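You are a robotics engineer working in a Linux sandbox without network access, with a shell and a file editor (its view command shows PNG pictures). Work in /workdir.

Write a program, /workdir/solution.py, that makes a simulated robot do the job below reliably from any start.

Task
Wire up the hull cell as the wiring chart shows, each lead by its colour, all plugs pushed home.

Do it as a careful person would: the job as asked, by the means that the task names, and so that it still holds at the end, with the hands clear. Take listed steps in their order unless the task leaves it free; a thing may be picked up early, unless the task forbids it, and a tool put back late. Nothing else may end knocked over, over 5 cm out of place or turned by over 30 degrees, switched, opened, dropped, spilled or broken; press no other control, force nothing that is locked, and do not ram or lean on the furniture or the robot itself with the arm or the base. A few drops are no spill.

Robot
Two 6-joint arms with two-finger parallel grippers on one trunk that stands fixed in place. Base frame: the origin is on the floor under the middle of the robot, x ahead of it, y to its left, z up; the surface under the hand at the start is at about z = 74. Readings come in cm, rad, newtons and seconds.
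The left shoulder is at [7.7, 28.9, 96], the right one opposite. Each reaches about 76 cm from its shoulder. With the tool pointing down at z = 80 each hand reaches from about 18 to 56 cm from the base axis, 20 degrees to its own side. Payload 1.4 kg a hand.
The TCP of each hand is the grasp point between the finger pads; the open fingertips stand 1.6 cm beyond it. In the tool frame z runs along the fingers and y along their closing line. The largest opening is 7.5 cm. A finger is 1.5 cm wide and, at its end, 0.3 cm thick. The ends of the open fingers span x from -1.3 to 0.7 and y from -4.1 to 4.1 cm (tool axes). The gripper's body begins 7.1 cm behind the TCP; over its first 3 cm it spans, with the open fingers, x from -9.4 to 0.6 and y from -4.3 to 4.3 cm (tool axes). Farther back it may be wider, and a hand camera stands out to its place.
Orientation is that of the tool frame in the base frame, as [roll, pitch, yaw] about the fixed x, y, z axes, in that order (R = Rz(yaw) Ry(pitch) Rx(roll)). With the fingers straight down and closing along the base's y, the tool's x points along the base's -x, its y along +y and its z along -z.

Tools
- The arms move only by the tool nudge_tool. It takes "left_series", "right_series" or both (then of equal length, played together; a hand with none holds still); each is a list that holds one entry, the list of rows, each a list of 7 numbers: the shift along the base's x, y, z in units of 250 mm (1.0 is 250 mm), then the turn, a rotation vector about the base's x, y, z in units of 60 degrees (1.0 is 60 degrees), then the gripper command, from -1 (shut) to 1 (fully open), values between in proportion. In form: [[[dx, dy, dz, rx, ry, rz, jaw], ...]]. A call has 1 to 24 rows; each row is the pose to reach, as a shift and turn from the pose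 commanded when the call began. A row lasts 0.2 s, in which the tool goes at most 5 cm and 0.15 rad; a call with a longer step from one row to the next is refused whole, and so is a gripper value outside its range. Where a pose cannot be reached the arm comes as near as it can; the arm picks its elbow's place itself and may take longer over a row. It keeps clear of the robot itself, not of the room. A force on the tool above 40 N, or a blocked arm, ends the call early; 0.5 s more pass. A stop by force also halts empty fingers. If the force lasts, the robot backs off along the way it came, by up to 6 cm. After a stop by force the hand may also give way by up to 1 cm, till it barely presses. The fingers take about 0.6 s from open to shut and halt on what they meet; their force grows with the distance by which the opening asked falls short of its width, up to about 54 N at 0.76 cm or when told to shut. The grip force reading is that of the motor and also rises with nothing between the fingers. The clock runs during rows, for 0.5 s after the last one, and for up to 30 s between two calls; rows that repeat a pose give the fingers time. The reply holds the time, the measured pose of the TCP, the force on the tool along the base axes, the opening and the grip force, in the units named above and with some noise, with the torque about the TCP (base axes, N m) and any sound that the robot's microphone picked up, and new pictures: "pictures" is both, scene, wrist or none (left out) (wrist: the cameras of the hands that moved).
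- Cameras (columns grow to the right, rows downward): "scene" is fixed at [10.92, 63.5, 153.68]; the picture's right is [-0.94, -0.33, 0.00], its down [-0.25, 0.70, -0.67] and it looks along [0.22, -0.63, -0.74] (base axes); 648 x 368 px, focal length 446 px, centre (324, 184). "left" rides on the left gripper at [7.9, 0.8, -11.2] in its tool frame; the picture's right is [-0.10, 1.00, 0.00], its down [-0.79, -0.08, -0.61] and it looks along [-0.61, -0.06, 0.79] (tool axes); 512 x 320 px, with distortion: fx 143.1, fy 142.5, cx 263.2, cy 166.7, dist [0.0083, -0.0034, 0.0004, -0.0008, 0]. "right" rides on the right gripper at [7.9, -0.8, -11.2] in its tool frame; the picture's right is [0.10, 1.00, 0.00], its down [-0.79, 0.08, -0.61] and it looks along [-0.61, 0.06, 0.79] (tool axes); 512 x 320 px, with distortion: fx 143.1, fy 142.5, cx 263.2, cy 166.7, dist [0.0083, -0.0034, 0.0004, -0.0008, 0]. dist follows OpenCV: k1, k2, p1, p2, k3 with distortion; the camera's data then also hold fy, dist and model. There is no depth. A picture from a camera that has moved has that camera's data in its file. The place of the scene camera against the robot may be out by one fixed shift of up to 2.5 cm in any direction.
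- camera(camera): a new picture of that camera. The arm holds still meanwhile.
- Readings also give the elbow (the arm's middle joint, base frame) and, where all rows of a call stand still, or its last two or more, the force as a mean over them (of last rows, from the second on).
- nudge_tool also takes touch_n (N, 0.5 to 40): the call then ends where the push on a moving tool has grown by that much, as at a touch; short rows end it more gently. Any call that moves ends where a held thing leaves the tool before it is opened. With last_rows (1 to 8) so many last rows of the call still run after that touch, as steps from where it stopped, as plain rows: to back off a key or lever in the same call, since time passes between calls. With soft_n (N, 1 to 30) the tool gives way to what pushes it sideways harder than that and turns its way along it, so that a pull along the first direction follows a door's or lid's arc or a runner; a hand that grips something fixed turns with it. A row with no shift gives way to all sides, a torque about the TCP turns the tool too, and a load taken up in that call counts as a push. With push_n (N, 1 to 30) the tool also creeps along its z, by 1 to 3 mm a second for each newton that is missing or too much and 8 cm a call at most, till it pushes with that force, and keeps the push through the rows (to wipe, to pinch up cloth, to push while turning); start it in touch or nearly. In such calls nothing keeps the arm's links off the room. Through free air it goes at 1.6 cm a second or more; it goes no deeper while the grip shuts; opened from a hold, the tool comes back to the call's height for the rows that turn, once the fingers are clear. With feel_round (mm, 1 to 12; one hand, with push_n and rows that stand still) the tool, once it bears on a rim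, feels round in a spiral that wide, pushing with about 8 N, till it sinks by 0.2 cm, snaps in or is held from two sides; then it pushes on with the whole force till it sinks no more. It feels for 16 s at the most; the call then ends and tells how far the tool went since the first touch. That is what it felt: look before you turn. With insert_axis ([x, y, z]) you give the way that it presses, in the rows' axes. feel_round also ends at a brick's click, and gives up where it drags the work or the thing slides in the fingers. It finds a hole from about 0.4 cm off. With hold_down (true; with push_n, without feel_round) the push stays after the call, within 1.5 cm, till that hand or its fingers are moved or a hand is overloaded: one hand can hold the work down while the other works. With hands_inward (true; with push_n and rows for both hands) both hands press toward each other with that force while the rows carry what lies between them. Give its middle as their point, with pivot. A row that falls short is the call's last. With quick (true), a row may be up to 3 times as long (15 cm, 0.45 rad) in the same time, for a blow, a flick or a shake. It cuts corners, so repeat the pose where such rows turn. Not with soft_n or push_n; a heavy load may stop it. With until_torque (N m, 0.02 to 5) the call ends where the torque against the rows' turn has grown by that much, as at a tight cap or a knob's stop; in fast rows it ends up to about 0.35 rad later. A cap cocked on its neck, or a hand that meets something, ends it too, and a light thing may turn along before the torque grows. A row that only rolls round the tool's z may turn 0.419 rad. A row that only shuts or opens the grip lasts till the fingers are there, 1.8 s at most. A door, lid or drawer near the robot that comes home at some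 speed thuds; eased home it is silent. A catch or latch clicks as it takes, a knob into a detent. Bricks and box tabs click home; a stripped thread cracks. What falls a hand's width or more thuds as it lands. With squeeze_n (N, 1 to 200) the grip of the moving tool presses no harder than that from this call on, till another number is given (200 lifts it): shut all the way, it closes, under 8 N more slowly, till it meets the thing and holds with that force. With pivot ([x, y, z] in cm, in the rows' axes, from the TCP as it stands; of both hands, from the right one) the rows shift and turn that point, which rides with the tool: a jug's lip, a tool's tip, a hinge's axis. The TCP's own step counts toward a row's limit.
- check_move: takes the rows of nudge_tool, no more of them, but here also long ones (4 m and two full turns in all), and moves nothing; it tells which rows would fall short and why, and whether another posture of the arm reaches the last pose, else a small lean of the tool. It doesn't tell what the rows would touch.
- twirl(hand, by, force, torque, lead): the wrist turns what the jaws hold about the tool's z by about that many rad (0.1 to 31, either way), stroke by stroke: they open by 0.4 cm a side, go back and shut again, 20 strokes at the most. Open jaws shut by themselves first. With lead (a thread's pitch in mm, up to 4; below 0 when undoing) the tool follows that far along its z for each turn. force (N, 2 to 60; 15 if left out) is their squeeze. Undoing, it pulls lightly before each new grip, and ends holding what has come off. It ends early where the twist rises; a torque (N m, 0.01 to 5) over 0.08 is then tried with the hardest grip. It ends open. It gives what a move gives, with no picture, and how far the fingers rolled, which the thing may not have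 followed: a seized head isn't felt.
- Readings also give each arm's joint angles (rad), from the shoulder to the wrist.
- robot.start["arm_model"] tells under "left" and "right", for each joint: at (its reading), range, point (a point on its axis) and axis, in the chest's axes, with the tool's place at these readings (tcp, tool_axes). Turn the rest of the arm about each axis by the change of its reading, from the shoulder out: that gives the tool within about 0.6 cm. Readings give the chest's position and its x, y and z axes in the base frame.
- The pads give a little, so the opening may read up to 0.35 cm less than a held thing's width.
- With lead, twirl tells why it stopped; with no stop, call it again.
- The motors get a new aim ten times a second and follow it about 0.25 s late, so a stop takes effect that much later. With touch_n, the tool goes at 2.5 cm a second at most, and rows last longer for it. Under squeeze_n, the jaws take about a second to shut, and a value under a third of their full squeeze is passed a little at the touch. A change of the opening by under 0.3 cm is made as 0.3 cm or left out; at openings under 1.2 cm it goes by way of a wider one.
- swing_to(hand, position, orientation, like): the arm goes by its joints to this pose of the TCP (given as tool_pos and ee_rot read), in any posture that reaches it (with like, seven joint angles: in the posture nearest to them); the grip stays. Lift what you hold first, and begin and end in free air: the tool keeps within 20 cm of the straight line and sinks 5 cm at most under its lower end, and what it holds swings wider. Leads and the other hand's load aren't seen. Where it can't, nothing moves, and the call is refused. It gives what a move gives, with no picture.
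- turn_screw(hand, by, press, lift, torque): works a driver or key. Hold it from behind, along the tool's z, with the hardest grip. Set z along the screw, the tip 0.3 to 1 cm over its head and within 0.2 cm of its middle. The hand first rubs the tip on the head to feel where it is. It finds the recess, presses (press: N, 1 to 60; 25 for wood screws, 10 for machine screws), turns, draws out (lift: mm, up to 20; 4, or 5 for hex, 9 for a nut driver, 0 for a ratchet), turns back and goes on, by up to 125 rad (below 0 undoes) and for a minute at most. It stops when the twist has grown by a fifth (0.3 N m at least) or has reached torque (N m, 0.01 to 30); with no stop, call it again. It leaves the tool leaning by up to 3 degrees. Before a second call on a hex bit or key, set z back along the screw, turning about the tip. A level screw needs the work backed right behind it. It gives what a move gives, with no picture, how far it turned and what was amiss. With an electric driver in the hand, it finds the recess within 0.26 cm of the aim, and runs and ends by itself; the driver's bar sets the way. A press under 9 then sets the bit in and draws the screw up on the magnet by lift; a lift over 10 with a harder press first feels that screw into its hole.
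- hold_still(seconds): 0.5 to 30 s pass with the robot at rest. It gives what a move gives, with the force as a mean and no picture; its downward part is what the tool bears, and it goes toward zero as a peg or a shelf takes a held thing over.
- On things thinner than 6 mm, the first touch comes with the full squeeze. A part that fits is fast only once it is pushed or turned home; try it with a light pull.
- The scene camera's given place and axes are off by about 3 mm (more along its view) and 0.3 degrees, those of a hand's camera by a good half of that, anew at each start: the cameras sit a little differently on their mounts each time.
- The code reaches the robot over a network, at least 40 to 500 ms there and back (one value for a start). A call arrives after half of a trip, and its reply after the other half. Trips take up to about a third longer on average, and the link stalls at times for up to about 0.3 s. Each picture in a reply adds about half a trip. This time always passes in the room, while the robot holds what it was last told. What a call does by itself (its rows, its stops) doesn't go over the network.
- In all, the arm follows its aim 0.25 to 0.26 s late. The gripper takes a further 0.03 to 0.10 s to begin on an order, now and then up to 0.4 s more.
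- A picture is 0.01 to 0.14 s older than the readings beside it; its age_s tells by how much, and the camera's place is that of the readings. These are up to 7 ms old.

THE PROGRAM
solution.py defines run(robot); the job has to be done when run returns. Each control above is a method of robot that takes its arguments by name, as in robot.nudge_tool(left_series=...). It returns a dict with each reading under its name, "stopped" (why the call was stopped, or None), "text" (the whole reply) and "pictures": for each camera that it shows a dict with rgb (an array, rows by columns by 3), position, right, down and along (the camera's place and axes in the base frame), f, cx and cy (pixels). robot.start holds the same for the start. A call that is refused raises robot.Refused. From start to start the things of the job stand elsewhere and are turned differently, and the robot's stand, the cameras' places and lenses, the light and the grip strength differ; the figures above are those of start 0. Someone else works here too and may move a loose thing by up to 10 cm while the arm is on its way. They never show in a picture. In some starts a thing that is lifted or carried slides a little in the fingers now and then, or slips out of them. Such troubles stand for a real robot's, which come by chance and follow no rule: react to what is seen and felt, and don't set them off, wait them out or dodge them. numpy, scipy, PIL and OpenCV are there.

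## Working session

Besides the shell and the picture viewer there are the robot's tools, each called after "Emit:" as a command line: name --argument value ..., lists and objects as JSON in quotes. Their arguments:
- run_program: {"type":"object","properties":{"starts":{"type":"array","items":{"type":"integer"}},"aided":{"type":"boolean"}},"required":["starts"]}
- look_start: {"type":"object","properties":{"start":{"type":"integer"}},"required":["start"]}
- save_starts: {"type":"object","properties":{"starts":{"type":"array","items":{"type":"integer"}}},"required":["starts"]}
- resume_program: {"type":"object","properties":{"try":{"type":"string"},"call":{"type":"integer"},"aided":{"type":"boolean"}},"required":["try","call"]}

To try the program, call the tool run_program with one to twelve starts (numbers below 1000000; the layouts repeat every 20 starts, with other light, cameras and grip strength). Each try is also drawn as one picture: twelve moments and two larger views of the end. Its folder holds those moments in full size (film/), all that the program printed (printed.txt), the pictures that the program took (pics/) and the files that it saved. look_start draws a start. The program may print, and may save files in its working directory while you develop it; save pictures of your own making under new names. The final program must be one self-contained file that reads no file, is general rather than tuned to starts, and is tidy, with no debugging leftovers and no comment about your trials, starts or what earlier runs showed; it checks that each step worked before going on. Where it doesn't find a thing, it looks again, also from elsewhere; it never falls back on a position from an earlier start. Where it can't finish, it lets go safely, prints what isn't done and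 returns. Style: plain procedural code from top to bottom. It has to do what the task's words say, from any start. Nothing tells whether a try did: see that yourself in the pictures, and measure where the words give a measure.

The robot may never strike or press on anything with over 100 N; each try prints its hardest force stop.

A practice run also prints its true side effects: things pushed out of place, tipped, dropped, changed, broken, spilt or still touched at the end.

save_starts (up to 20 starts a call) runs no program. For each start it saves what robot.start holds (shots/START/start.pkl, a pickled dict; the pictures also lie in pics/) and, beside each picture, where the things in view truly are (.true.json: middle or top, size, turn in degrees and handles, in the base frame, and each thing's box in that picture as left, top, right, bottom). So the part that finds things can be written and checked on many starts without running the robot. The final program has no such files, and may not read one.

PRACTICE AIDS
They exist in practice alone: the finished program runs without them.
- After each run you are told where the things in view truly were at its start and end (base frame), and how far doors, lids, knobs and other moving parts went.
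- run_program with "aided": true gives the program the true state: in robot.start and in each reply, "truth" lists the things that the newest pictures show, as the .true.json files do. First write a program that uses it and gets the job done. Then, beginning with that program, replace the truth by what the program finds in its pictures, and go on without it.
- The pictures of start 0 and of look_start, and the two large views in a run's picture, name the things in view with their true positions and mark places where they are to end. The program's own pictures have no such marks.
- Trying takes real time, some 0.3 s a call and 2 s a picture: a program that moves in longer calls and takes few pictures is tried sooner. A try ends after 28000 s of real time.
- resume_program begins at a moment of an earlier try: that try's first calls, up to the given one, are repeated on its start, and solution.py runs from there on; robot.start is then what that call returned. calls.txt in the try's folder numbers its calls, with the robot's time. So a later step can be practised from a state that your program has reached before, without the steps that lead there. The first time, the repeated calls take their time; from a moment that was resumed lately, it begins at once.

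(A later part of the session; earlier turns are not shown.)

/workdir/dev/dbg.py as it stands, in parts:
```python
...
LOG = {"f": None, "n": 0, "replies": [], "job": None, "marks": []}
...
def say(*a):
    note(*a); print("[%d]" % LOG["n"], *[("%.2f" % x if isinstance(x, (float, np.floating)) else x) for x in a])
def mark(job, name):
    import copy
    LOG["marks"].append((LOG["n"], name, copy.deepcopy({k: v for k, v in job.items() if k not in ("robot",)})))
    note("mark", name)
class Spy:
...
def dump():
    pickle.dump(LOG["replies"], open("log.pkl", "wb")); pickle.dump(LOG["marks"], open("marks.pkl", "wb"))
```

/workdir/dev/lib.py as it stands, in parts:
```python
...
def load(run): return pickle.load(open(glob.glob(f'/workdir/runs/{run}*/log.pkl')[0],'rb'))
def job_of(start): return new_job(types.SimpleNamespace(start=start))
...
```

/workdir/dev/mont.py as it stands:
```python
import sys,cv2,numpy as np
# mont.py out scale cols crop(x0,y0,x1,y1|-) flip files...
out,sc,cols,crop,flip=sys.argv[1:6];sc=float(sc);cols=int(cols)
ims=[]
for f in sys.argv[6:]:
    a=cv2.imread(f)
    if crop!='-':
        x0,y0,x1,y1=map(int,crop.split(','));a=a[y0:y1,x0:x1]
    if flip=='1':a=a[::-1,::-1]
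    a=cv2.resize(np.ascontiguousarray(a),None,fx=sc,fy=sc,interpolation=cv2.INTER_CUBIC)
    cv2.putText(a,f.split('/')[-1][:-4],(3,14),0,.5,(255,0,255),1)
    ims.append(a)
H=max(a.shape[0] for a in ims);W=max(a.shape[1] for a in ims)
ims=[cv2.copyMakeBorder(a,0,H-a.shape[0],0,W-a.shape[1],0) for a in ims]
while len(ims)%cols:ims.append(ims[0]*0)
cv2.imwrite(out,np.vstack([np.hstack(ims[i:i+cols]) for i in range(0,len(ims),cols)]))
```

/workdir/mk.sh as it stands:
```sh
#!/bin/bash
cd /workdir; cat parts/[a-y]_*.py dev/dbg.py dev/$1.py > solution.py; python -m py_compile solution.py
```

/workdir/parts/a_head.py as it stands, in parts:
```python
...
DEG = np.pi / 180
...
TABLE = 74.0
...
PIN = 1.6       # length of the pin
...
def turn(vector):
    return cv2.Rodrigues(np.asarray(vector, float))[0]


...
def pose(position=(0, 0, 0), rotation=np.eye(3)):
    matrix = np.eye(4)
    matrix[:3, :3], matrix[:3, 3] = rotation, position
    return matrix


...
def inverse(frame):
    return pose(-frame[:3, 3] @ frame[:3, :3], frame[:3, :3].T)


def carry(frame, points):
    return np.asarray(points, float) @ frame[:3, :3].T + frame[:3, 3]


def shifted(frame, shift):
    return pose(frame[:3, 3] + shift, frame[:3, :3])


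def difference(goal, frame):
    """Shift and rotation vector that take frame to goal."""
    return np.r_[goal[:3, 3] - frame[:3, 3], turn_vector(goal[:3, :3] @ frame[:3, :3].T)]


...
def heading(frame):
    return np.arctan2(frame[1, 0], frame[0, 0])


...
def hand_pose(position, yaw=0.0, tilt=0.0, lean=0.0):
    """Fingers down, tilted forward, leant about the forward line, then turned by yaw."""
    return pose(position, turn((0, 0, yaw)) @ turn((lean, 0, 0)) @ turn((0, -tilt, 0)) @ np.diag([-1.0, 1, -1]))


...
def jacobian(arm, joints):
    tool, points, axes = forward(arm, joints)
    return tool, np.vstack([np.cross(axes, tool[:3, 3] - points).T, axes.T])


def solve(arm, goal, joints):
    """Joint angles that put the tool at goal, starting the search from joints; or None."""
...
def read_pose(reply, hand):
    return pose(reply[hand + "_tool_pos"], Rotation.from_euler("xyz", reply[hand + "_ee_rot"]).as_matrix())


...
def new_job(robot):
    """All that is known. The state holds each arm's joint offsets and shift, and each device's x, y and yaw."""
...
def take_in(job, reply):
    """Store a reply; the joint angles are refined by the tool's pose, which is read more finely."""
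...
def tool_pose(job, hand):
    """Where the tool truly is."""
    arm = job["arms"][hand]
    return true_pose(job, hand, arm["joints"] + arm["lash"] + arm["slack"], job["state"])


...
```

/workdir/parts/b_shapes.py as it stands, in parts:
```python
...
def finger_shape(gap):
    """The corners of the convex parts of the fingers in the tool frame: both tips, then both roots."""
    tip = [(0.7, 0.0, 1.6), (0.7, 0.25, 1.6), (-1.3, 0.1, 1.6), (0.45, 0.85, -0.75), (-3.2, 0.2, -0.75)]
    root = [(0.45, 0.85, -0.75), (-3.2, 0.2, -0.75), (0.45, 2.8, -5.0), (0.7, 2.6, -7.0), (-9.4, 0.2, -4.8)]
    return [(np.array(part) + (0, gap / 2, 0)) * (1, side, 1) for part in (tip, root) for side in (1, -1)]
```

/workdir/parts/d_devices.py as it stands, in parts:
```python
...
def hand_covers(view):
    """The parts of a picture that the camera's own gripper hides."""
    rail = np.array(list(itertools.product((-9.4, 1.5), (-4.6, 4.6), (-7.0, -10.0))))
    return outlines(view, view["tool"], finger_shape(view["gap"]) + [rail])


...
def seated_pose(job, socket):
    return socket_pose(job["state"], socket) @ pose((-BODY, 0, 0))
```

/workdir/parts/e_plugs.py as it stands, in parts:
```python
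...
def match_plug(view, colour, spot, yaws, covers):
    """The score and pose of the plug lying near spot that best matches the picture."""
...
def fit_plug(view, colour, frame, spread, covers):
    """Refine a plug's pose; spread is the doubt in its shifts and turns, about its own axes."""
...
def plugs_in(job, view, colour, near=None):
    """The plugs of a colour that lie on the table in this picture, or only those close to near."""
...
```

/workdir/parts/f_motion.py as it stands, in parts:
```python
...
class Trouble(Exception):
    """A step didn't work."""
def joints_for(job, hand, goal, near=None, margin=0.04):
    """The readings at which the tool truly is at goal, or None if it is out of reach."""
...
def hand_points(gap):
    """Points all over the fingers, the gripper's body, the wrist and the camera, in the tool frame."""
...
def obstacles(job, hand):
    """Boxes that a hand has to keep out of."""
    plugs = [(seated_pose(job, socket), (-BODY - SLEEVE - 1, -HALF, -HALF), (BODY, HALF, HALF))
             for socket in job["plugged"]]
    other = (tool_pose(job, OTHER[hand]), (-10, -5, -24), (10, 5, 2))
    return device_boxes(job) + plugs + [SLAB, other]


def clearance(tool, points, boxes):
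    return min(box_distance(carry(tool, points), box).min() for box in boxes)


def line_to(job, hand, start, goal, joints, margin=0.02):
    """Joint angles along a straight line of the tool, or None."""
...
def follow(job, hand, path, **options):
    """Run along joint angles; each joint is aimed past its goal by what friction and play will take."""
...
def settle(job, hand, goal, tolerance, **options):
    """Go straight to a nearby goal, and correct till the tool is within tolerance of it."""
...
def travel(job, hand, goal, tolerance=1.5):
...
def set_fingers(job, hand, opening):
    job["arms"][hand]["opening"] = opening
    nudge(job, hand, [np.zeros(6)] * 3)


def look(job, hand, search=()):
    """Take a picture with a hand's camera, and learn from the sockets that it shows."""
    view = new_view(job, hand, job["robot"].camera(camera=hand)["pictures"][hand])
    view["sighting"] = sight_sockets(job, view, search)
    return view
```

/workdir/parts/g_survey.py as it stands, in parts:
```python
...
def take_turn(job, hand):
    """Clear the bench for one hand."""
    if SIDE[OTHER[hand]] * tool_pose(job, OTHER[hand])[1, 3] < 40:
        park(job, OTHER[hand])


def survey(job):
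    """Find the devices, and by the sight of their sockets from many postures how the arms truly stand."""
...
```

```bash
cd /workdir; grep -v "search\|absorb" runs/008_start1/notes.txt | cut -c1-170 | head -40; grep absorb runs/008_start1/notes.txt | tail -3 | cut -c1-1500; cat runs/008_start1/calls.txt | head -5; ls runs/008_start1
```

```text
[0] 1619
[1]     r 13  t 3.20 [26.88, -43.87, 100.72] F [-1.5, 2.4, -2.6] M [-0.07, -0.01, -0.03] gap 7.49 0.10 
[1] settle right 0 [ 0.06 -0.21  0.28] [-0.64 -0.59  0.1 ]
[2]     l 9  t 5.60 [29.96, 11.88, 94.29] F [2.1, -2.2, 1.7] M [0.04, 0.07, -0.03] gap 7.49 0.10 
[2] settle left 0 [ 0.    0.04 -0.28] [ 0.45  0.19 -0.07]
[4]     l 13  t 9.20 [31.73, -10.06, 93.47] F [-1.5, 6.4, -1.9] M [-0.02, -0.04, -0.03] gap 7.49 0.10 
[4] settle left 0 [ 0.12 -0.03  0.52] [-0.63 -0.63 -0.  ]
[6]     l 6  t 11.30 [32.31, -1.0, 96.27] F [2.6, -4.0, 1.5] M [-0.04, -0.05, 0.06] gap 7.49 0.10 
[6] settle left 0 [-0.13  0.16 -0.19] [ 0.94 -0.02 -0.2 ]
[8]     l 11  t 14.50 [34.61, 15.19, 94.16] F [2.8, -3.8, 1.0] M [-0.07, 0.02, -0.05] gap 7.49 0.00 
[8] settle left 0 [-0.01  0.02 -0.14] [-0.33  0.2  -0.1 ]
[10]     l 10  t 17.40 [34.98, 13.45, 84.95] F [-3.2, -0.1, 1.4] M [0.03, -0.01, 0.11] gap 7.49 0.20 
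[10] settle left 0 [ 0.3  -0.19  0.37] [-0.76 -0.88 -0.14]
[12]     l 12  t 20.90 [34.86, -6.8, 84.89] F [-1.2, 6.1, -0.5] M [-0.05, 0.04, -0.06] gap 7.49 0.10 
[12] settle left 0 [ 0.11 -0.19  0.07] [-0.96  0.46  0.14]
[14]     l 11  t 24.10 [32.03, -14.94, 88.37] F [-3.8, 4.3, -0.3] M [-0.05, -0.04, 0.02] gap 7.49 0.00 
[14] settle left 0 [-0.02  0.08  0.01] [-0.09 -1.12  0.09]
[16]     l 24  t 29.90 [28.87, 32.37, 98.27] F [-4.6, -2.0, -5.1] M [-0.01, -0.09, 0.06] gap 7.49 0.00 
[17]     l 7  t 31.90 [27.85, 44.16, 100.79] F [-3.1, -2.4, -3.0] M [-0.01, -0.05, 0.04] gap 7.49 0.00 
[17] settle left 0 [-0.17 -0.13 -0.07] [-0.17  0.26 -0.23]
[18]     r 18  t 36.20 [29.76, -12.21, 93.71] F [-1.0, -3.5, -1.5] M [-0.05, 0.08, 0.05] gap 7.49 0.00 
[18] settle right 0 [0.2  0.29 0.3 ] [ 0.91 -0.65  0.06]
[20]     r 13  t 39.80 [31.96, 10.3, 93.96] F [0.1, 0.0, 0.5] M [-0.03, -0.01, -0.07] gap 7.49 0.10 
[20] settle right 0 [-0.11 -0.21  0.03] [-0.41 -0.01  0.09]
[22]     r 8  t 42.40 [32.71, -1.47, 95.89] F [3.4, 5.4, 1.2] M [0.03, -0.08, -0.08] gap 7.49 0.00 
[22] settle right 0 [-0.07 -0.26 -0.48] [-0.92  0.09  0.14]
[24]     r 11  t 45.60 [34.0, -18.03, 93.36] F [3.6, 4.6, 1.8] M [-0.04, -0.02, 0.01] gap 7.49 0.00 
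[24] settle right 0 [-0.02  0.47 -0.14] [0.47 0.45 0.25]
[26]     r 10  t 48.70 [35.01, -15.03, 83.36] F [0.4, -0.1, 3.5] M [-0.05, 0.11, 0.05] gap 7.49 0.10 
[26] settle right 0 [ 0.03 -0.37  0.47] [ 0.48 -0.83 -0.6 ]
[28]     r 11  t 51.90 [35.42, 4.01, 84.33] F [-2.2, -5.8, 0.5] M [0.02, 0.08, 0.04] gap 7.49 0.00 
[28] settle right 0 [ 0.07  0.27 -0.04] [0.71 0.2  0.27]
[30]     r 11  t 55.10 [32.76, 12.32, 86.85] F [-3.4, -4.4, 0.3] M [0.05, -0.05, -0.07] gap 7.49 0.10 
[30] settle right 0 [ 0.07 -0.05  0.24] [-0.06 -1.16 -0.13]
 0.3 0.5 0.4 0.3]
[31] mark surveyed
[31] [-0.71  0.54 -0.54  2.05  1.04 -2.75  0.97 -0.01  0.17  0.31  0.63  0.09 -4.44 -0.76  2.32 -0.97  0.01  0.73] [ 53.59  17.47   0.11  55.46  -3.18   0.05  54.67 -21.3
[32] {'stopped': None, 'text': "right hand would fall short: row 1, 2 (row 1: the arm would meet the robot's body; short by 2.9 cm and 0.0 rad; no clear posture reaches t
[29] absorb ['MINUS', 'HEAT', 'PLUS', 'CATHODE', 'ANODE', 'OUT', 'IN'] [1.2 0.9 0.2 0.5 0.5 0.2 0.5]
[31] absorb ['MINUS', 'HEAT', 'PLUS', 'CATHODE'] [0.4 0.5 0.4 0.3]
[31] absorb ['MINUS', 'HEAT', 'PLUS', 'MINUS', 'HEAT', 'PLUS', 'MINUS', 'CATHODE', 'HEATER', 'ANODE', 'MINUS', 'HEAT', 'PLUS', 'CATHODE', 'OUT', 'IN', 'MINUS', 'HEAT', 'PLUS', 'CATHODE', 'OUT', 'IN', 'HEATER', 'ANODE', 'OUT', 'IN', 'CATHODE', 'HEATER', 'ANODE', 'OUT', 'IN', 'MINUS', 'CATHODE', 'HEATER', 'ANODE', 'OUT', 'IN', 'PLUS', 'CATHODE', 'HEATER', 'ANODE', 'IN', 'MINUS', 'CATHODE', 'ANODE', 'OUT', 'IN', 'MINUS', 'HEAT', 'PLUS', 'CATHODE', 'ANODE', 'OUT', 'IN', 'MINUS', 'HEAT', 'PLUS', 'CATHODE'] [0.6 0.2 0.5 0.2 0.3 0.3 0.5 0.7 0.1 0.8 0.6 0.6 0.2 0.6 0.6 0.8 0.5 0.4 0.5 0.5 0.3 0.4 0.1 0.6 0.5 0.8 0.5 0.2 0.2 0.3 0.4 0.8 0.3 0.5 0.3 0.5 0.3 1.6 0.8 0.3 0.2 0.6 0.8 0.2 0.4 0.4 0.8 1.1 0.9 0.1 0.5 0.6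 0.2 0.5
1 3.2 s nudge_tool
2 5.6 s nudge_tool
3 5.8 s camera
4 9.2 s nudge_tool
5 9.3 s camera
calls.txt
film
film.png
log.pkl
marks.pkl
notes.txt
pics
printed.txt
solution.py
```

```bash
cd /workdir; cat > parts/h_pick.py <<'EOF'
# ---------------------------------------------------------------- picking a plug up

def grasp_pose(plug, tilt, lean, opening, ahead):
    """The tool's pose with the fingertips on the table, astride a plug whose middle lies ahead of the TCP."""
    yaw = heading(plug)
    tool = hand_pose(plug[:3, 3], yaw, tilt, lean)
    lowest = carry(tool, np.vstack(finger_shape(opening)))[:, 2].min()
    up = turn((0, 0, yaw)) @ turn((lean, 0, 0))[:, 2]
    return shifted(tool, up * (TABLE - lowest) / up[2] - ahead * np.array([np.cos(yaw), np.sin(yaw), 0]))


def see_held(job, view):
    held = job["arms"][view["hand"]]["held"]
    fit = fit_plug(view, held["colour"], view["tool"] @ held["grip"], (0.3, 0.25, 0.25, 0.02, 0.06, 0.02), [])
    return fit


EOF
cat > dev/x2.py <<'EOF'
def tp(job, c):
    r = job["robot"].camera(camera="scene")
    return [(t["centre"], t.get("tilt")) for t in r["truth"] if t["name"] == c + " plug"]
def grab(job, hand, colour, near, tilt=46 * DEG, lean=0.0, opening=3.5):
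    arm = job["arms"][hand]
    take_turn(job, hand)
    travel(job, hand, hand_pose((max(near[0] - 4, 28), near[1] * 0.7, 95), 0, 15 * DEG))
    v = look(job, hand); plug = plugs_in(job, v, colour, np.r_[near, 74.7])[0]; say(plug["pose"][:3, 3], heading(plug["pose"]) / DEG, plug["share"])
    set_fingers(job, hand, 7.5)
    for up in (5, 2.5):
        travel(job, hand, shifted(grasp_pose(plug["pose"], tilt, lean, opening, 1.7), (0, 0, up)), 0.4)
        v = look(job, hand)
        s, f = match_plug(v, colour, np.r_[plug["pose"][:2, 3], 74.7], heading(plug["pose"]) + np.arange(-20, 21, 10) * DEG, hand_covers(v))
        plug = fit_plug(v, colour, f, (0.6, 0.6, 0.15, 0.03, 0.04, 0.2), hand_covers(v)); say(s, plug["pose"][:3, 3], heading(plug["pose"]) / DEG, plug["share"], plug["doubt"])
    goal = grasp_pose(plug["pose"], tilt, lean, opening, 1.7)
    arm["opening"] = opening
    settle(job, hand, shifted(goal, (0, 0, 1.0)), 0.15)
    follow(job, hand, line_to(job, hand, tool_pose(job, hand), shifted(goal, (0, 0, -0.3)), arm["joints"]))
    say("down", difference(goal, tool_pose(job, hand)))
    look(job, hand)
    set_fingers(job, hand, 0); say("gap", arm["gap"])
    grip = inverse(tool_pose(job, hand)) @ plug["pose"]
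    arm["held"] = {"colour": colour, "grip": grip, "anchor": None}
    look(job, hand)
    settle(job, hand, shifted(goal, (0, 0, 6)), 0.5)
    v = look(job, hand); fit = see_held(job, v)
    arm["held"]["grip"] = inverse(v["tool"]) @ fit["pose"]; say("held", (inverse(grip) @ arm["held"]["grip"])[:3, 3], fit["share"], fit["doubt"], arm["gap"]); mark(job, "held")
def run(robot):
    job = new_job(Spy(robot))
    try:
        survey(job); mark(job, "surveyed")
        hand, colour, socket = "left", "yellow", "ANODE"
        grab(job, hand, colour, (36.3, -23.4)); arm = job["arms"][hand]
        for d, dz in ((6, 0), (0.8, 3.2), (0.8, -1.7), (0.8, 0)):
            goal = seated_pose(job, socket) @ pose((-PIN - d, 0, dz)) @ inverse(arm["held"]["grip"])
            travel(job, hand, goal, 0.12); v = look(job, hand); fit = see_held(job, v)
            say(d, dz, list(v["sighting"][3]), (inverse(seated_pose(job, socket)) @ fit["pose"])[:3, 3], (inverse(v["tool"] @ arm["held"]["grip"]) @ fit["pose"])[:3, 3], tp(job, colour)); mark(job, "stand")
    except Exception: say(traceback.format_exc())
    finally: dump()
EOF
./mk.sh x2
```

```text
(no output)
```

Emit:
run_program --starts '[1]' --aided true

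```text
start 1: the program ran to its end; ended at 63 s after 33 calls; force stops 0; side effects: none; picture: runs/009_start1/film.png
truly, at the start (base frame, cm): red lead middle [36.9, 5.2, 74.4]; red plug middle [39.9, 32.6, 74.7], turned 93.0 degrees; red plug middle [31.5, -21.9, 74.7], turned 44.0 degrees; yellow lead middle [35.9, -3.8, 74.3]; yellow plug middle [33.2, 15.7, 74.7], turned 152.0 degrees; yellow plug middle [36.3, -23.4, 74.7], turned 79.0 degrees; black lead middle [38.9, -0.6, 74.4]; black plug middle [34.7, 22.5, 74.7], turned 102.0 degrees; black plug middle [40.5, -24.3, 74.7], turned 93.0 degrees; blue lead middle [45.7, 1.5, 74.3]; blue plug middle [46.0, 25.2, 74.7], turned 94.0 degrees; blue plug middle [45.6, -22.2, 74.7], turned 92.0 degrees; ammeter middle [59.3, -23.9, 80.4], turned -111.0 degrees; rectifier middle [61.2, 17.7, 79.1], turned -84.0 degrees; green specimen middle [43.5, 41.0, 75.2], turned 58.0 degrees; hull cell middle [61.0, -3.6, 81.1], turned -88.0 degrees
truly, at the end (base frame, cm): red lead middle [36.9, 5.2, 74.4]; red plug middle [39.9, 32.6, 74.7], turned 93.0 degrees; red plug middle [31.5, -21.9, 74.7], turned 44.0 degrees; yellow lead middle [35.9, -3.8, 74.3]; yellow plug middle [33.2, 15.7, 74.7], turned 152.0 degrees; yellow plug middle [36.3, -23.4, 74.7], turned 79.0 degrees; black lead middle [38.9, -0.6, 74.4]; black plug middle [34.7, 22.5, 74.7], turned 102.0 degrees; black plug middle [40.5, -24.3, 74.7], turned 93.0 degrees; blue lead middle [45.7, 1.5, 74.3]; blue plug middle [46.0, 25.2, 74.7], turned 94.0 degrees; blue plug middle [45.6, -22.2, 74.7], turned 92.0 degrees; thread guard middle [35.0, 56.5, 75.0], turned 180.0 degrees; black specimen middle [43.5, 47.0, 75.2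], turned -90.0 degrees; green specimen middle [43.5, 41.0, 75.2], turned 58.0 degrees; red specimen middle [50.5, 47.0, 75.2], turned 95.0 degrees
[33] Traceback (most recent call last):
  File "solution.py", line 909, in run
    grab(job, hand, colour, (36.3, -23.4)); arm = job["arms"][hand]
    ~~~~^^^^^^^^^^^^^^^^^^^^^^^^^^^^^^^^^^
  File "solution.py", line 883, in grab
    travel(job, hand, hand_pose((max(near[0] - 4, 28), near[1] * 0.7, 95), 0, 15 * DEG))
    ~~~~~~^^^^^^^^^^^^^^^^^^^^^^^^^^^^^^^^^^^^^^^^^^^^^^^^^^^^^^^^^^^^^^^^^^^^^^^^^^^^^^
  File "solution.py", line 784, in travel
    raise Trouble("there is no clear way")
<run_path>.Trouble: there is no clear way
```

```bash
cd /workdir; cat >> dev/dbg.py <<'EOF'
def restore(robot, run, call):
    import glob
    job = [m[2] for m in pickle.load(open(glob.glob(f"/workdir/runs/{run}*/marks.pkl")[0], "rb")) if m[0] == call][-1]
    job["robot"] = Spy(robot); LOG["n"] = call
    if "left_tool_pos" in robot.start: take_in(job, robot.start)
    return job
EOF
python - <<'EOF'
s=open('/workdir/parts/g_survey.py').read()
s+='''def go_and_see(job, hand, spot, turns=(0, 25, -25, 50, -50)):
    """Look down at a spot on the table from the first of some directions that the hand can take."""
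    away = spot - job["arms"][hand]["points"][0]
    for swing, tilt in itertools.product(turns, (10, 25)):
        yaw = np.arctan2(away[1], away[0]) + swing * DEG
        goal = hand_pose((spot[0], spot[1], 90), yaw, tilt * DEG)
        if joints_for(job, hand, goal) is not None and clearance(goal, hand_points(7.5), obstacles(job, hand)) > 2.5:
            travel(job, hand, goal)
            return look(job, hand)
    raise Trouble("a spot can't be looked at")


'''
open('/workdir/parts/g_survey.py','w').write(s)
s=open('/workdir/dev/x2.py').read()
s=s.replace('''    travel(job, hand, hand_pose((max(near[0] - 4, 28), near[1] * 0.7, 95), 0, 15 * DEG))
    v = look(job, hand); plug''','''    v = go_and_see(job, hand, np.r_[near, 74.7]); plug''')
s=s.replace('''    job = new_job(Spy(robot))
    try:
        survey(job); mark(job, "surveyed")
''','''    job = restore(robot, "008", 31)
    try:
''')
open('/workdir/dev/x2.py','w').write(s)
EOF
./mk.sh x2
```

```text
(no output)
```

Emit:
resume_program --try "008_start1" --call 31 --aided true

```text
start 1: the program ran to its end; ended at 63 s after 2 calls; force stops 0; side effects: none; picture: runs/010_start1/film.png
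truly, at the start (base frame, cm): red lead middle [36.9, 5.2, 74.4]; red plug middle [39.9, 32.6, 74.7], turned 93.0 degrees; red plug middle [31.5, -21.9, 74.7], turned 44.0 degrees; yellow lead middle [35.9, -3.8, 74.3]; yellow plug middle [33.2, 15.7, 74.7], turned 152.0 degrees; yellow plug middle [36.3, -23.4, 74.7], turned 79.0 degrees; black lead middle [38.9, -0.6, 74.4]; black plug middle [34.7, 22.5, 74.7], turned 102.0 degrees; black plug middle [40.5, -24.3, 74.7], turned 93.0 degrees; blue lead middle [45.7, 1.5, 74.3]; blue plug middle [46.0, 25.2, 74.7], turned 94.0 degrees; blue plug middle [45.6, -22.2, 74.7], turned 92.0 degrees; ammeter middle [59.3, -23.9, 80.4], turned -111.0 degrees; rectifier middle [61.2, 17.7, 79.1], turned -84.0 degrees; green specimen middle [43.5, 41.0, 75.2], turned 58.0 degrees; hull cell middle [61.0, -3.6, 81.1], turned -88.0 degrees
truly, at the end (base frame, cm): red lead middle [36.9, 5.2, 74.4]; red plug middle [39.9, 32.6, 74.7], turned 93.0 degrees; red plug middle [31.5, -21.9, 74.7], turned 44.0 degrees; yellow lead middle [35.9, -3.8, 74.3]; yellow plug middle [33.2, 15.7, 74.7], turned 152.0 degrees; yellow plug middle [36.3, -23.4, 74.7], turned 79.0 degrees; black lead middle [38.9, -0.6, 74.4]; black plug middle [34.7, 22.5, 74.7], turned 102.0 degrees; black plug middle [40.5, -24.3, 74.7], turned 93.0 degrees; blue lead middle [45.7, 1.5, 74.3]; blue plug middle [46.0, 25.2, 74.7], turned 94.0 degrees; blue plug middle [45.6, -22.2, 74.7], turned 92.0 degrees; thread guard middle [35.0, 56.5, 75.0], turned 180.0 degrees; black specimen middle [43.5, 47.0, 75.2], turned -90.0 degrees; green specimen middle [43.5, 41.0, 75.2], turned 58.0 degrees; red specimen middle [50.5, 47.0, 75.2], turned 95.0 degrees
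[33] Traceback (most recent call last):
  File "solution.py", line 925, in run
    grab(job, hand, colour, (36.3, -23.4)); arm = job["arms"][hand]
    ~~~~^^^^^^^^^^^^^^^^^^^^^^^^^^^^^^^^^^
  File "solution.py", line 901, in grab
    v = go_and_see(job, hand, np.r_[near, 74.7]); plug = plugs_in(job, v, colour, np.r_[near, 74.7])[0]; say(plug["pose"][:3, 3], heading(plug["pose"]) / DEG, plug["share"])
  File "solution.py", line 843, in go_and_see
    raise Trouble("a spot can't be looked at")
<run_path>.Trouble: a spot can't be looked at
```

```bash
cd /workdir; python - <<'EOF'
s=open('/workdir/parts/g_survey.py').read()
s=s.replace('''    for swing, tilt in itertools.product(turns, (10, 25)):
        yaw = np.arctan2(away[1], away[0]) + swing * DEG
        goal = hand_pose((spot[0], spot[1], 90), yaw, tilt * DEG)
''','''    for swing, (tilt, short, height) in itertools.product(turns, ((5, 0, 88), (20, 3, 88), (35, 6, 90), (35, 12, 92))):
        yaw = np.arctan2(away[1], away[0]) + swing * DEG
        goal = hand_pose((spot[0] - short * np.cos(yaw), spot[1] - short * np.sin(yaw), height), yaw, tilt * DEG)
''')
open('/workdir/parts/g_survey.py','w').write(s)
EOF
./mk.sh x2
```

```text
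(no output)
```

Emit:
resume_program --try "008_start1" --call 31 --aided true

```text
start 1: the program ran to its end; ended at 117 s after 50 calls; force stops 0; side effects: hc yellow lead b is still touched; picture: runs/011_start1/film.png
truly, at the start (base frame, cm): red lead middle [36.9, 5.2, 74.4]; red plug middle [39.9, 32.6, 74.7], turned 93.0 degrees; red plug middle [31.5, -21.9, 74.7], turned 44.0 degrees; yellow lead middle [35.9, -3.8, 74.3]; yellow plug middle [33.2, 15.7, 74.7], turned 152.0 degrees; yellow plug middle [36.3, -23.4, 74.7], turned 79.0 degrees; black lead middle [38.9, -0.6, 74.4]; black plug middle [34.7, 22.5, 74.7], turned 102.0 degrees; black plug middle [40.5, -24.3, 74.7], turned 93.0 degrees; blue lead middle [45.7, 1.5, 74.3]; blue plug middle [46.0, 25.2, 74.7], turned 94.0 degrees; blue plug middle [45.6, -22.2, 74.7], turned 92.0 degrees; ammeter middle [59.3, -23.9, 80.4], turned -111.0 degrees; rectifier middle [61.2, 17.7, 79.1], turned -84.0 degrees; green specimen middle [43.5, 41.0, 75.2], turned 58.0 degrees; hull cell middle [61.0, -3.6, 81.1], turned -88.0 degrees
truly, at the end (base frame, cm): red lead middle [36.6, 5.1, 74.4]; red plug middle [39.8, 32.5, 74.7], turned 92.0 degrees; red plug middle [31.4, -22.1, 74.7], turned 68.0 degrees; yellow lead middle [37.1, 1.0, 75.3]; yellow plug middle [32.8, 19.1, 74.7], turned -18.0 degrees; yellow plug middle [50.5, -9.5, 78.4], turned 53.0 degrees; black lead middle [38.6, -0.6, 74.4]; black plug middle [34.6, 22.7, 74.7], turned -13.0 degrees; black plug middle [40.5, -24.3, 74.7], turned 91.0 degrees; blue lead middle [45.7, 1.5, 74.3]; blue plug middle [46.0, 25.2, 74.7], turned 94.0 degrees; blue plug middle [45.6, -22.2, 74.7], turned 92.0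 degrees; hull cell middle [61.0, -3.6, 81.1], turned -88.0 degrees; ammeter middle [59.3, -23.9, 80.4], turned -111.0 degrees; rectifier middle [61.2, 17.7, 79.1], turned -84.0 degrees; wiring chart middle [81.2, -2.9, 91.8], turned -88.0 degrees
[36] [ 37.32 -22.9   74.59] -88.47 0.65
[39] 0.93 [ 37.03 -23.31  74.53] -90.52 0.88 [0.2  0.02 0.11 0.02 0.01 0.01]
[41] 0.92 [ 36.98 -23.71  74.51] -91.06 0.85 [0.24 0.02 0.09 0.02 0.01 0.01]
[46] down [-0.02  0.27 -0.14  0.01  0.01  0.  ]
[48] gap 1.29
[52] held [-0.14 -0.37  0.26] 0.72 [0.21 0.02 0.05 0.02 0.01 0.01] 1.29
[61] 6 0 ['MINUS', 'HEAT', 'PLUS', 'CATHODE', 'HEATER', 'OUT', 'IN'] [-6.9   0.32  0.34] [0.2  0.03 0.02] [([33.2, 21.2, 74.7], 90), ([45.9, -9.3, 78.6], 90)]
[69] 0.80 3.20 ['HEAT', 'PLUS', 'CATHODE', 'HEATER', 'ANODE', 'OUT', 'IN'] [-2.28  0.01  3.02] [ 0.19  0.03 -0.06] [([32.9, 18.9, 74.7], 90), ([50.5, -9.5, 81.4], 89)]
[75] 0.80 -1.70 ['PLUS', 'CATHODE', 'HEATER', 'OUT', 'IN'] [-2.31  0.08 -1.75] [ 0.13  0.03 -0.03] [([32.9, 19.5, 74.7], 90), ([50.6, -9.4, 76.6], 89)]
[81] 0.80 0 ['PLUS', 'CATHODE', 'HEATER', 'OUT', 'IN'] [-2.28 -0.09 -0.01] [ 0.17  0.02 -0.06] [([32.8, 19.1, 74.7], 90), ([50.5, -9.5, 78.4], 89)]
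```

```bash
cd /workdir; ls runs/011_start1/pics/*.png; python dev/mont.py tmp/a.png 2.4 3 150,70,370,230 1 $(ls runs/011_start1/pics/*_left.png | tail -9); grep "settle\|^\[[0-9]*\]     l" runs/011_start1/notes.txt | cut -c1-150 | tail -52
```

```text
runs/011_start1/pics/042_right.png
runs/011_start1/pics/049_left.png
runs/011_start1/pics/053_left.png
runs/011_start1/pics/055_left.png
runs/011_start1/pics/062_left.png
runs/011_start1/pics/064_left.png
runs/011_start1/pics/068_left.png
runs/011_start1/pics/078_left.png
runs/011_start1/pics/079_scene.png
runs/011_start1/pics/087_left.png
runs/011_start1/pics/088_scene.png
runs/011_start1/pics/094_left.png
runs/011_start1/pics/095_scene.png
runs/011_start1/pics/100_left.png
runs/011_start1/pics/101_scene.png
[44]     l 2  t 79.30 [36.18, -22.6, 77.38] F [-3.6, 4.2, 3.3] M [-0.07, 0.01, -0.01] gap 3.50 0.00 
[44] settle left 3 [-0.38 -0.23  0.05] [-0.34  0.21 -0.34]
[45]     l 2  t 80.30 [35.4, -22.99, 77.35] F [4.3, -4.9, -0.4] M [0.09, -0.02, 0.01] gap 3.50 0.00 
[45] settle left 4 [ 0.02 -0.05  0.1 ] [ 0.03  0.04 -0.13]
[46]     l 2  t 81.40 [35.45, -23.31, 76.6] F [-4.3, 7.5, 4.5] M [0.04, 0.02, 0.04] gap 3.50 0.10 
[48]     l 3  t 83.10 [35.17, -23.44, 76.59] F [-4.2, 6.8, 2.8] M [0.03, 0.06, 0.06] gap 1.29 52.50 
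[49] settle left 0 [0.25 0.47 5.88] [ 1.08 -0.15  0.92]
[50]     l 4  t 84.70 [35.81, -21.94, 81.04] F [0.2, -0.8, -2.4] M [-0.05, -0.02, -0.06] gap 1.29 52.50 
[50] settle left 1 [-0.04 -0.83  1.37] [-2.   -0.09 -0.98]
[51]     l 2  t 85.80 [35.63, -22.75, 82.2] F [1.2, 0.3, -3.1] M [-0.01, -0.08, 0.01] gap 1.29 52.40 
[51] settle left 2 [-0.24 -0.2   0.24] [-0.65  0.31 -0.64]
[53]     l 18  t 90.30 [44.96, -10.13, 80.71] F [-3.9, 5.9, 1.4] M [-0.07, 0.12, -0.09] gap 1.29 52.30 
[53] settle left 0 [-0.13  0.03 -0.73] [-1.13  0.53 -0.13]
[54]     l 2  t 91.30 [45.03, -10.48, 80.15] F [0.1, -1.0, 1.1] M [0.13, 0.03, -0.02] gap 1.29 52.30 
[54] settle left 1 [-0.21  0.33 -0.14] [0.82 0.14 0.11]
[55]     l 2  t 92.50 [44.6, -10.05, 79.95] F [7.0, -8.8, -1.8] M [0.06, 0.06, -0.01] gap 1.29 52.50 
[55] settle left 2 [-0.01 -0.3   0.03] [-0.64 -0.11 -0.43]
[56]     l 2  t 93.50 [44.34, -10.36, 79.68] F [4.7, -5.4, -1.0] M [0.03, 0.01, 0.05] gap 1.29 51.80 
[56] settle left 3 [ 0.23 -0.03  0.31] [-0.21 -0.27  0.34]
[57]     l 2  t 94.60 [44.59, -9.66, 79.68] F [1.2, -0.8, -2.4] M [-0.05, 0.0, -0.06] gap 1.29 51.80 
[57] settle left 4 [ 0.25 -0.46  0.29] [-1.2  -0.1  -0.35]
[58]     l 2  t 95.60 [44.9, -10.06, 80.06] F [2.2, -3.1, -1.5] M [0.09, 0.04, 0.04] gap 1.29 51.80 
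[58] settle left 5 [-0.07 -0.08 -0.07] [-0.12 -0.09  0.07]
[59]     l 2  t 96.60 [44.76, -10.2, 80.01] F [-1.1, 3.0, 0.9] M [-0.02, -0.03, -0.05] gap 1.29 52.20 
[62]     l 4  t 98.60 [49.72, -9.76, 82.85] F [-7.5, 8.3, 0.2] M [-0.09, -0.11, 0.08] gap 1.29 51.70 
[62] settle left 0 [ 0.04 -0.25  0.09] [-0.82 -0.4  -0.09]
[63]     l 2  t 99.60 [49.5, -10.36, 82.69] F [6.8, -5.4, -1.8] M [0.1, 0.03, 0.02] gap 1.29 52.00 
[63] settle left 1 [0.01 0.05 0.28] [ 0.1   0.03 -0.01]
[64]     l 2  t 100.70 [49.22, -10.18, 82.78] F [0.1, -0.5, -2.0] M [-0.02, -0.04, 0.07] gap 1.29 52.20 
[64] settle left 2 [ 0.28 -0.1   0.16] [-0.41 -0.54  0.24]
[65]     l 2  t 101.70 [49.92, -10.05, 82.99] F [-0.1, -1.3, -0.6] M [-0.05, 0.06, -0.03] gap 1.29 51.70 
[65] settle left 3 [-0.13  0.06 -0.01] [ 0.01  0.63 -0.09]
[66]     l 2  t 102.70 [49.73, -9.99, 82.81] F [-1.3, 2.3, -0.5] M [0.03, -0.08, -0.02] gap 1.29 52.20 
[66] settle left 4 [ 0.02 -0.03  0.14] [ 0.17 -0.03 -0.26]
[67]     l 2  t 103.80 [49.75, -9.96, 82.92] F [-3.0, 3.4, -0.1] M [-0.02, -0.05, 0.06] gap 1.29 51.80 
[67] settle left 5 [ 0.   -0.04  0.03] [-0.06 -0.19  0.06]
[70]     l 16  t 108.20 [49.94, -9.81, 78.8] F [-8.4, 7.9, 0.7] M [-0.06, -0.11, 0.09] gap 1.29 52.10 
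[70] settle left 0 [-0.06 -0.17 -0.63] [ 0.48  0.21 -0.09]
[71]     l 2  t 109.20 [49.71, -10.11, 78.22] F [-4.7, 7.4, 0.6] M [-0.07, 0.01, -0.02] gap 1.29 52.20 
[71] settle left 1 [-0.09 -0.13 -0.07] [-0.34  0.2  -0.27]
[72]     l 2  t 110.30 [49.49, -10.55, 78.07] F [-3.1, 4.0, 1.7] M [0.04, -0.03, 0.02] gap 1.29 52.30 
[72] settle left 2 [0.11 0.28 0.09] [ 0.16 -0.06  0.37]
[73]     l 2  t 111.40 [49.77, -9.94, 78.15] F [0.4, -3.6, -2.4] M [-0.06, -0.01, -0.01] gap 1.29 52.00 
[73] settle left 3 [ 0.1  -0.03 -0.  ] [-0.49  0.04 -0.14]
[76]     l 2  t 113.00 [49.62, -9.68, 78.88] F [-0.7, 0.6, -4.1] M [-0.1, -0.06, 0.05] gap 1.29 52.30 
[76] settle left 0 [ 0.18 -0.31  0.98] [-0.83 -0.91  0.19]
[77]     l 2  t 114.10 [49.86, -10.27, 80.36] F [0.1, 1.7, -2.3] M [0.02, 0.06, -0.09] gap 1.29 51.70 
[77] settle left 1 [-0.3   0.03 -0.48] [-0.22  0.88 -0.49]
[78]     l 2  t 115.10 [49.73, -10.66, 80.39] F [6.2, -7.9, -2.4] M [0.06, 0.01, 0.01] gap 1.29 52.60 
[78] settle left 2 [-0.19  0.38 -0.49] [0.7  0.71 0.05]
[79]     l 2  t 116.20 [49.76, -10.06, 79.87] F [3.3, -4.1, 0.1] M [0.0, -0.03, -0.03] gap 1.29 51.10 
[79] settle left 3 [0.03 0.07 0.01] [0.17 0.15 0.02]
```

View /workdir/tmp/a.png

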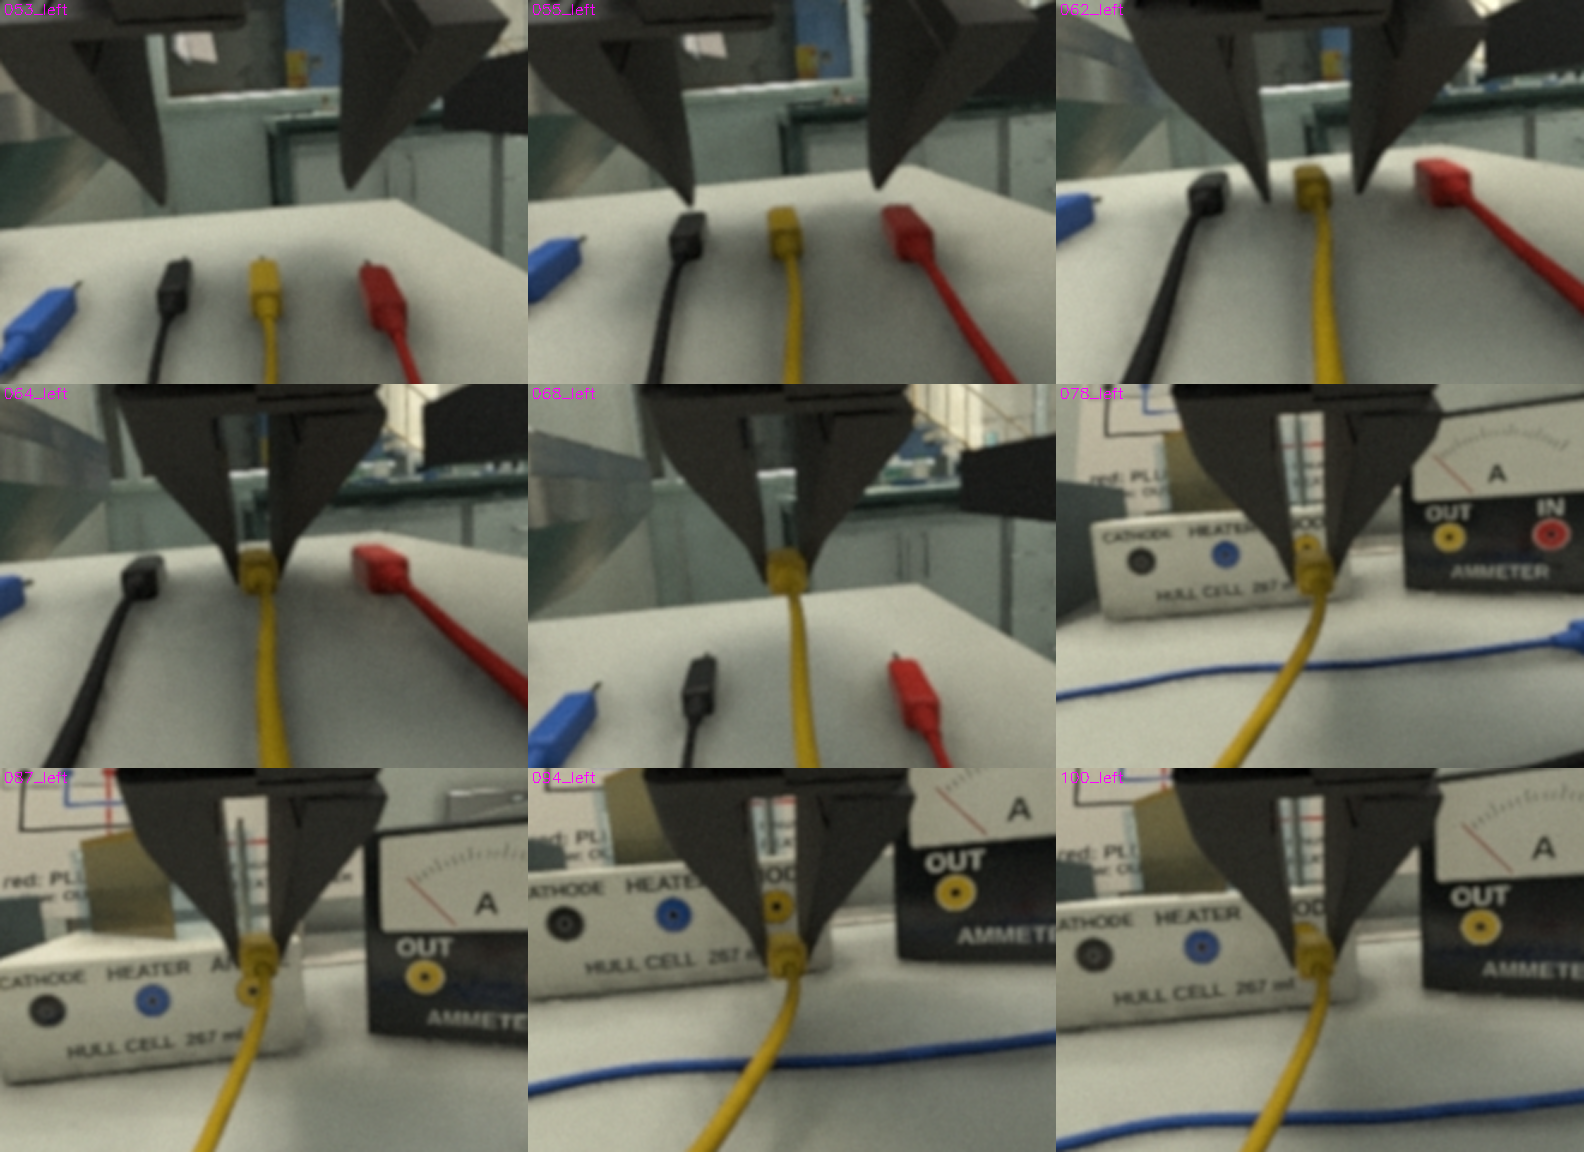

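```bash
cd /workdir/dev; cat > t12.py <<'EOF'
from lib import *
np.set_printoptions(precision=0,suppress=True,linewidth=220,formatter={'float':lambda x:'%4.0f'%x})
L=load('008')[:32]+load('011')[1:]
job=job_of(L[0][2]);h='left';arm=job['arms'][h];C=read_pose(L[0][2],h);c=arm['joints'].copy()
for n,(name,kw,r) in enumerate(L):
    if name!='nudge_tool':continue
    q0=arm['joints'].copy();take_in(job,r)
    if h+'_series' not in kw:continue
    row=np.array(kw[h+'_series'][0][-1]);C=pose(C[:3,3]+row[:3]*25,turn(row[3:6]*60*DEG)@C[:3,:3])
    c0=c;c=solve(arm,C,arm['joints']);q=solve(arm,read_pose(r,h),arm['joints'])
    J=jacobian(arm,q)[1];tau=J.T@np.r_[np.array(r[h+'_ft_force'])/100,r[h+'_moment']]
    print(n,'dc',(c-c0)*1e3,'dq',(arm['joints']-q0)*1e3,'c-q',(c-q)*1e3,'tau',tau*100)
EOF
python t12.py
```

```text
2 dc [ 329 -559  888 -915  576  156] dq [ 323 -553  879 -901  562  152] c-q [   7   -6    9  -13   14    4] tau [  18  -44 -133  -73   -3    5]
4 dc [ 254  797 -917  280  -46  120] dq [ 255  782 -904  265  -25  122] c-q [   6    8   -2    1   -7    2] tau [-101   99  221  154   30  -28]
6 dc [-255 -284  217   53 -419 -445] dq [-246 -261  209   41 -421 -435] c-q [  -3  -15    6   14   -5   -7] tau [  19  -63 -174 -128   -6   16]
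8 dc [-251 -290  430  -41  408  659] dq [-244 -292  427  -39  396  650] c-q [ -10  -14    9   11    6    1] tau [  72  -41 -161 -112  -34   20]
10 dc [-100   23  554 -1020 -486 -937] dq [-104    4  553 -995 -471 -924] c-q [  -5    6    9  -14   -9  -11] tau [  45  -13   57   35  -17   12]
12 dc [ 545  594 -869  592  630  842] dq [ 537  590 -850  573  614  826] c-q [   2   10  -10    5    6    4] tau [-126   86  211  128   38  -27]
14 dc [ -32   -7 -118 -119 -655 -828] dq [ -23   -5 -126 -112 -642 -816] c-q [  -6    8   -2   -1   -7   -7] tau [  57   52  174  115  -17    3]
16 dc [-1129 -690  286  990 -118 -615] dq [-1132 -692  295  984 -127 -620] c-q [  -3   11  -11    5    3   -2] tau [  29   87  231  105  -29   21]
17 dc [-377  176 -257  175   98 -266] dq [-377  174 -253  171   93 -264] c-q [  -3   13  -15    9    8   -3] tau [   5   49  148   83  -23   18]
34 dc [1390  249   67 -791  -21  861] dq [1383  248   76 -780  -20  853] c-q [   6   13  -18   -2    5    4] tau [  -3  134  370  254    4  -11]
35 dc [ 172  448 -518  -60   34  -40] dq [ 175  444 -517  -75   35  -28] c-q [   3   17  -20   14    4   -8] tau [ -20  132  264  192    4    1]
37 dc [  -0   -0    0   -0   -0   -0] dq [   0   -0    0   -0    0    0] c-q [   3   17  -19   14    4   -8] tau [ -67   81  193  147   17   -5]
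38 dc [-140  239   20 -373 -452 -447] dq [-133  233   25 -360 -438 -443] c-q [  -4   22  -24   -1   -9  -12] tau [  43   85  216  153  -28   27]
40 dc [  23   71  -30  -26  -14  -38] dq [  13   77  -37  -21  -15  -45] c-q [   6   17  -17   -5   -8   -5] tau [   2   -2  150  126  -22   25]
42 dc [   3   41  -22  -20   -6   17] dq [   6   43  -28  -12   -2    7] c-q [   3   15  -10  -14  -12    5] tau [  35    7  164  137  -32   20]
43 dc [ -18  -30   18   -8   -3  -15] dq [  -7   -3    1  -14   -7   -1] c-q [  -8  -12    7   -6   -8   -8] tau [  52   41  -22  -27    4    2]
44 dc [  -4   28    5   19   26   -4] dq [ -10    4   -1   16   11   -8] c-q [  -2   12   15   -6    7   -4] tau [  64  -95   50   64  -47   16]
45 dc [  18  -28    7  -19  -26   15] dq [  12   -4   14  -18   -5    9] c-q [   4  -12    6   -5  -14    1] tau [ -85  -91 -182 -117   44  -20]
46 dc [   0   57  -13  -28   -2  -15] dq [   2   21   -2  -32   -3   -7] c-q [   2   23   -3   -2  -13   -7] tau [   4  -92  117  116  -39   24]
48 dc [  -0    0   -0    0   -0   -0] dq [  -0    6  -11   10  -20    0] c-q [   2   17    8  -12    7   -7] tau [  20   -3  158  127  -38   28]
50 dc [ -19 -149  -23  176   42   14] dq [ -12 -109   -7  159   44    4] c-q [  -6  -23  -10    6    6    4] tau [  19  122   57    8    3   -7]
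51 dc [  18   -9  -21   -0  -26    0] dq [   7   -6  -23    5  -11    1] c-q [   5  -27   -6   -1   -9    3] tau [ -73  169   95   24   38  -11]
53 dc [ -54  -37  174   62 1076 1235] dq [ -43  -78  176   58 1056 1233] c-q [  -6   15   -9    4   10    5] tau [ -64   35  178  135   25  -27]
54 dc [  -4    0   40  -55  -46    6] dq [  -6    3   20  -44  -30    6] c-q [  -5   11   12   -8   -6    4] tau [  37  -61  -51  -17   -2   -6]
55 dc [  18  -27    8   26   34    0] dq [   6   -2    5   22   17    3] c-q [   7  -14   15   -3   10    2] tau [  60  -76 -296 -210  -48   34]
56 dc [   2   -1    4  -19  -26  -15] dq [   4    0   12  -21  -13   -9] c-q [   5  -16    6   -1   -3   -4] tau [  12  -60 -197 -137  -19   25]
57 dc [ -19   -1  -12   25   26   15] dq [  -6   -1   -1   17   19    8] c-q [  -7  -17   -5    6    4    3] tau [ -11  101   29  -10  -17    3]
58 dc [  -2   -0   -7  -19  -26  -15] dq [  -5   -2   -9   -8  -18   -8] c-q [  -5  -15   -4   -4   -4   -3] tau [  28   29  -64  -55  -20   10]
59 dc [  18   27   12   -3   28   15] dq [   7    2    2   -5   13    9] c-q [   6   10    6   -2   11    3] tau [ -67   -3   66   51   29  -15]
62 dc [ -94   72 -271  165  -75  -95] dq [ -84   77 -271  170  -57  -87] c-q [  -5    5    7   -8   -8   -5] tau [ -73  122  289  218   45  -26]
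63 dc [  19  -32   22  -38   -4   17] dq [   8   -1   15  -30   -4    7] c-q [   7  -25   13  -16   -7    6] tau [ -42   -2 -166 -149  -10   18]
64 dc [  -0   -4  -16   28   -0  -15] dq [   1   -6    1   18   -3   -5] c-q [   6  -24   -3   -6   -5   -4] tau [  11  103   53    8  -10    8]
65 dc [ -18   27   -3  -20   26   -0] dq [  -7    2   -1  -22   14   -1] c-q [  -6    1   -4   -5    8   -3] tau [  64   23   -4  -12  -29    7]
66 dc [  -1   -0   -3   20  -26   16] dq [  -1   -0    1   11  -10   11] c-q [  -6    1   -9    4   -8    1] tau [ -47   59   86   56   21  -14]
67 dc [  -0   -0   -4    3   -0  -15] dq [  -1    0   -6    7   -3  -10] c-q [  -5    1   -7    0   -5   -4] tau [ -35   60  124   91   21  -10]
70 dc [  -0   77   54 -133    5    3] dq [  -3   57   70 -142    6    6] c-q [  -2   20  -23    9   -7   -8] tau [ -22  146  315  218   38  -26]
71 dc [  22   22  -20    8   27   -0] dq [   9   23  -23   12   11   -1] c-q [  10   20  -19    5   10   -7] tau [-133  115  240  168   50  -29]
72 dc [   0   -0   16  -19  -26    0] dq [   4    3   -1   -7  -14   -3] c-q [   6   16   -3   -7   -3   -4] tau [ -50   -5   98   87   36  -19]
73 dc [ -18  -29    5   19   26   12] dq [  -7   -2   -0   12   14    5] c-q [  -5  -11    4   -2    9    2] tau [ 143   79  -15  -41  -59   19]
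76 dc [  -3  -35  -15   42  -27  -15] dq [  -5  -18   -4   36  -16   -9] c-q [  -2  -27   -9    7   -1   -3] tau [  -3  236  155   50  -18    7]
77 dc [  18  -15   -2  -21   31   14] dq [  10  -16  -14    4   24    7] c-q [   6  -27    5  -21    5    3] tau [ -70  156  120   55    3  -16]
78 dc [  -0   -1   15   -7  -26    1] dq [   1   -4    8  -15  -17    1] c-q [   5  -23   10  -11   -3    4] tau [  92  -14 -205 -174  -54   31]
79 dc [ -18   26    9   18   -2    0] dq [  -7    2   12    1   -1   -1] c-q [  -6    1    7    6   -3    4] tau [  50  -93 -162 -112  -22   16]
```

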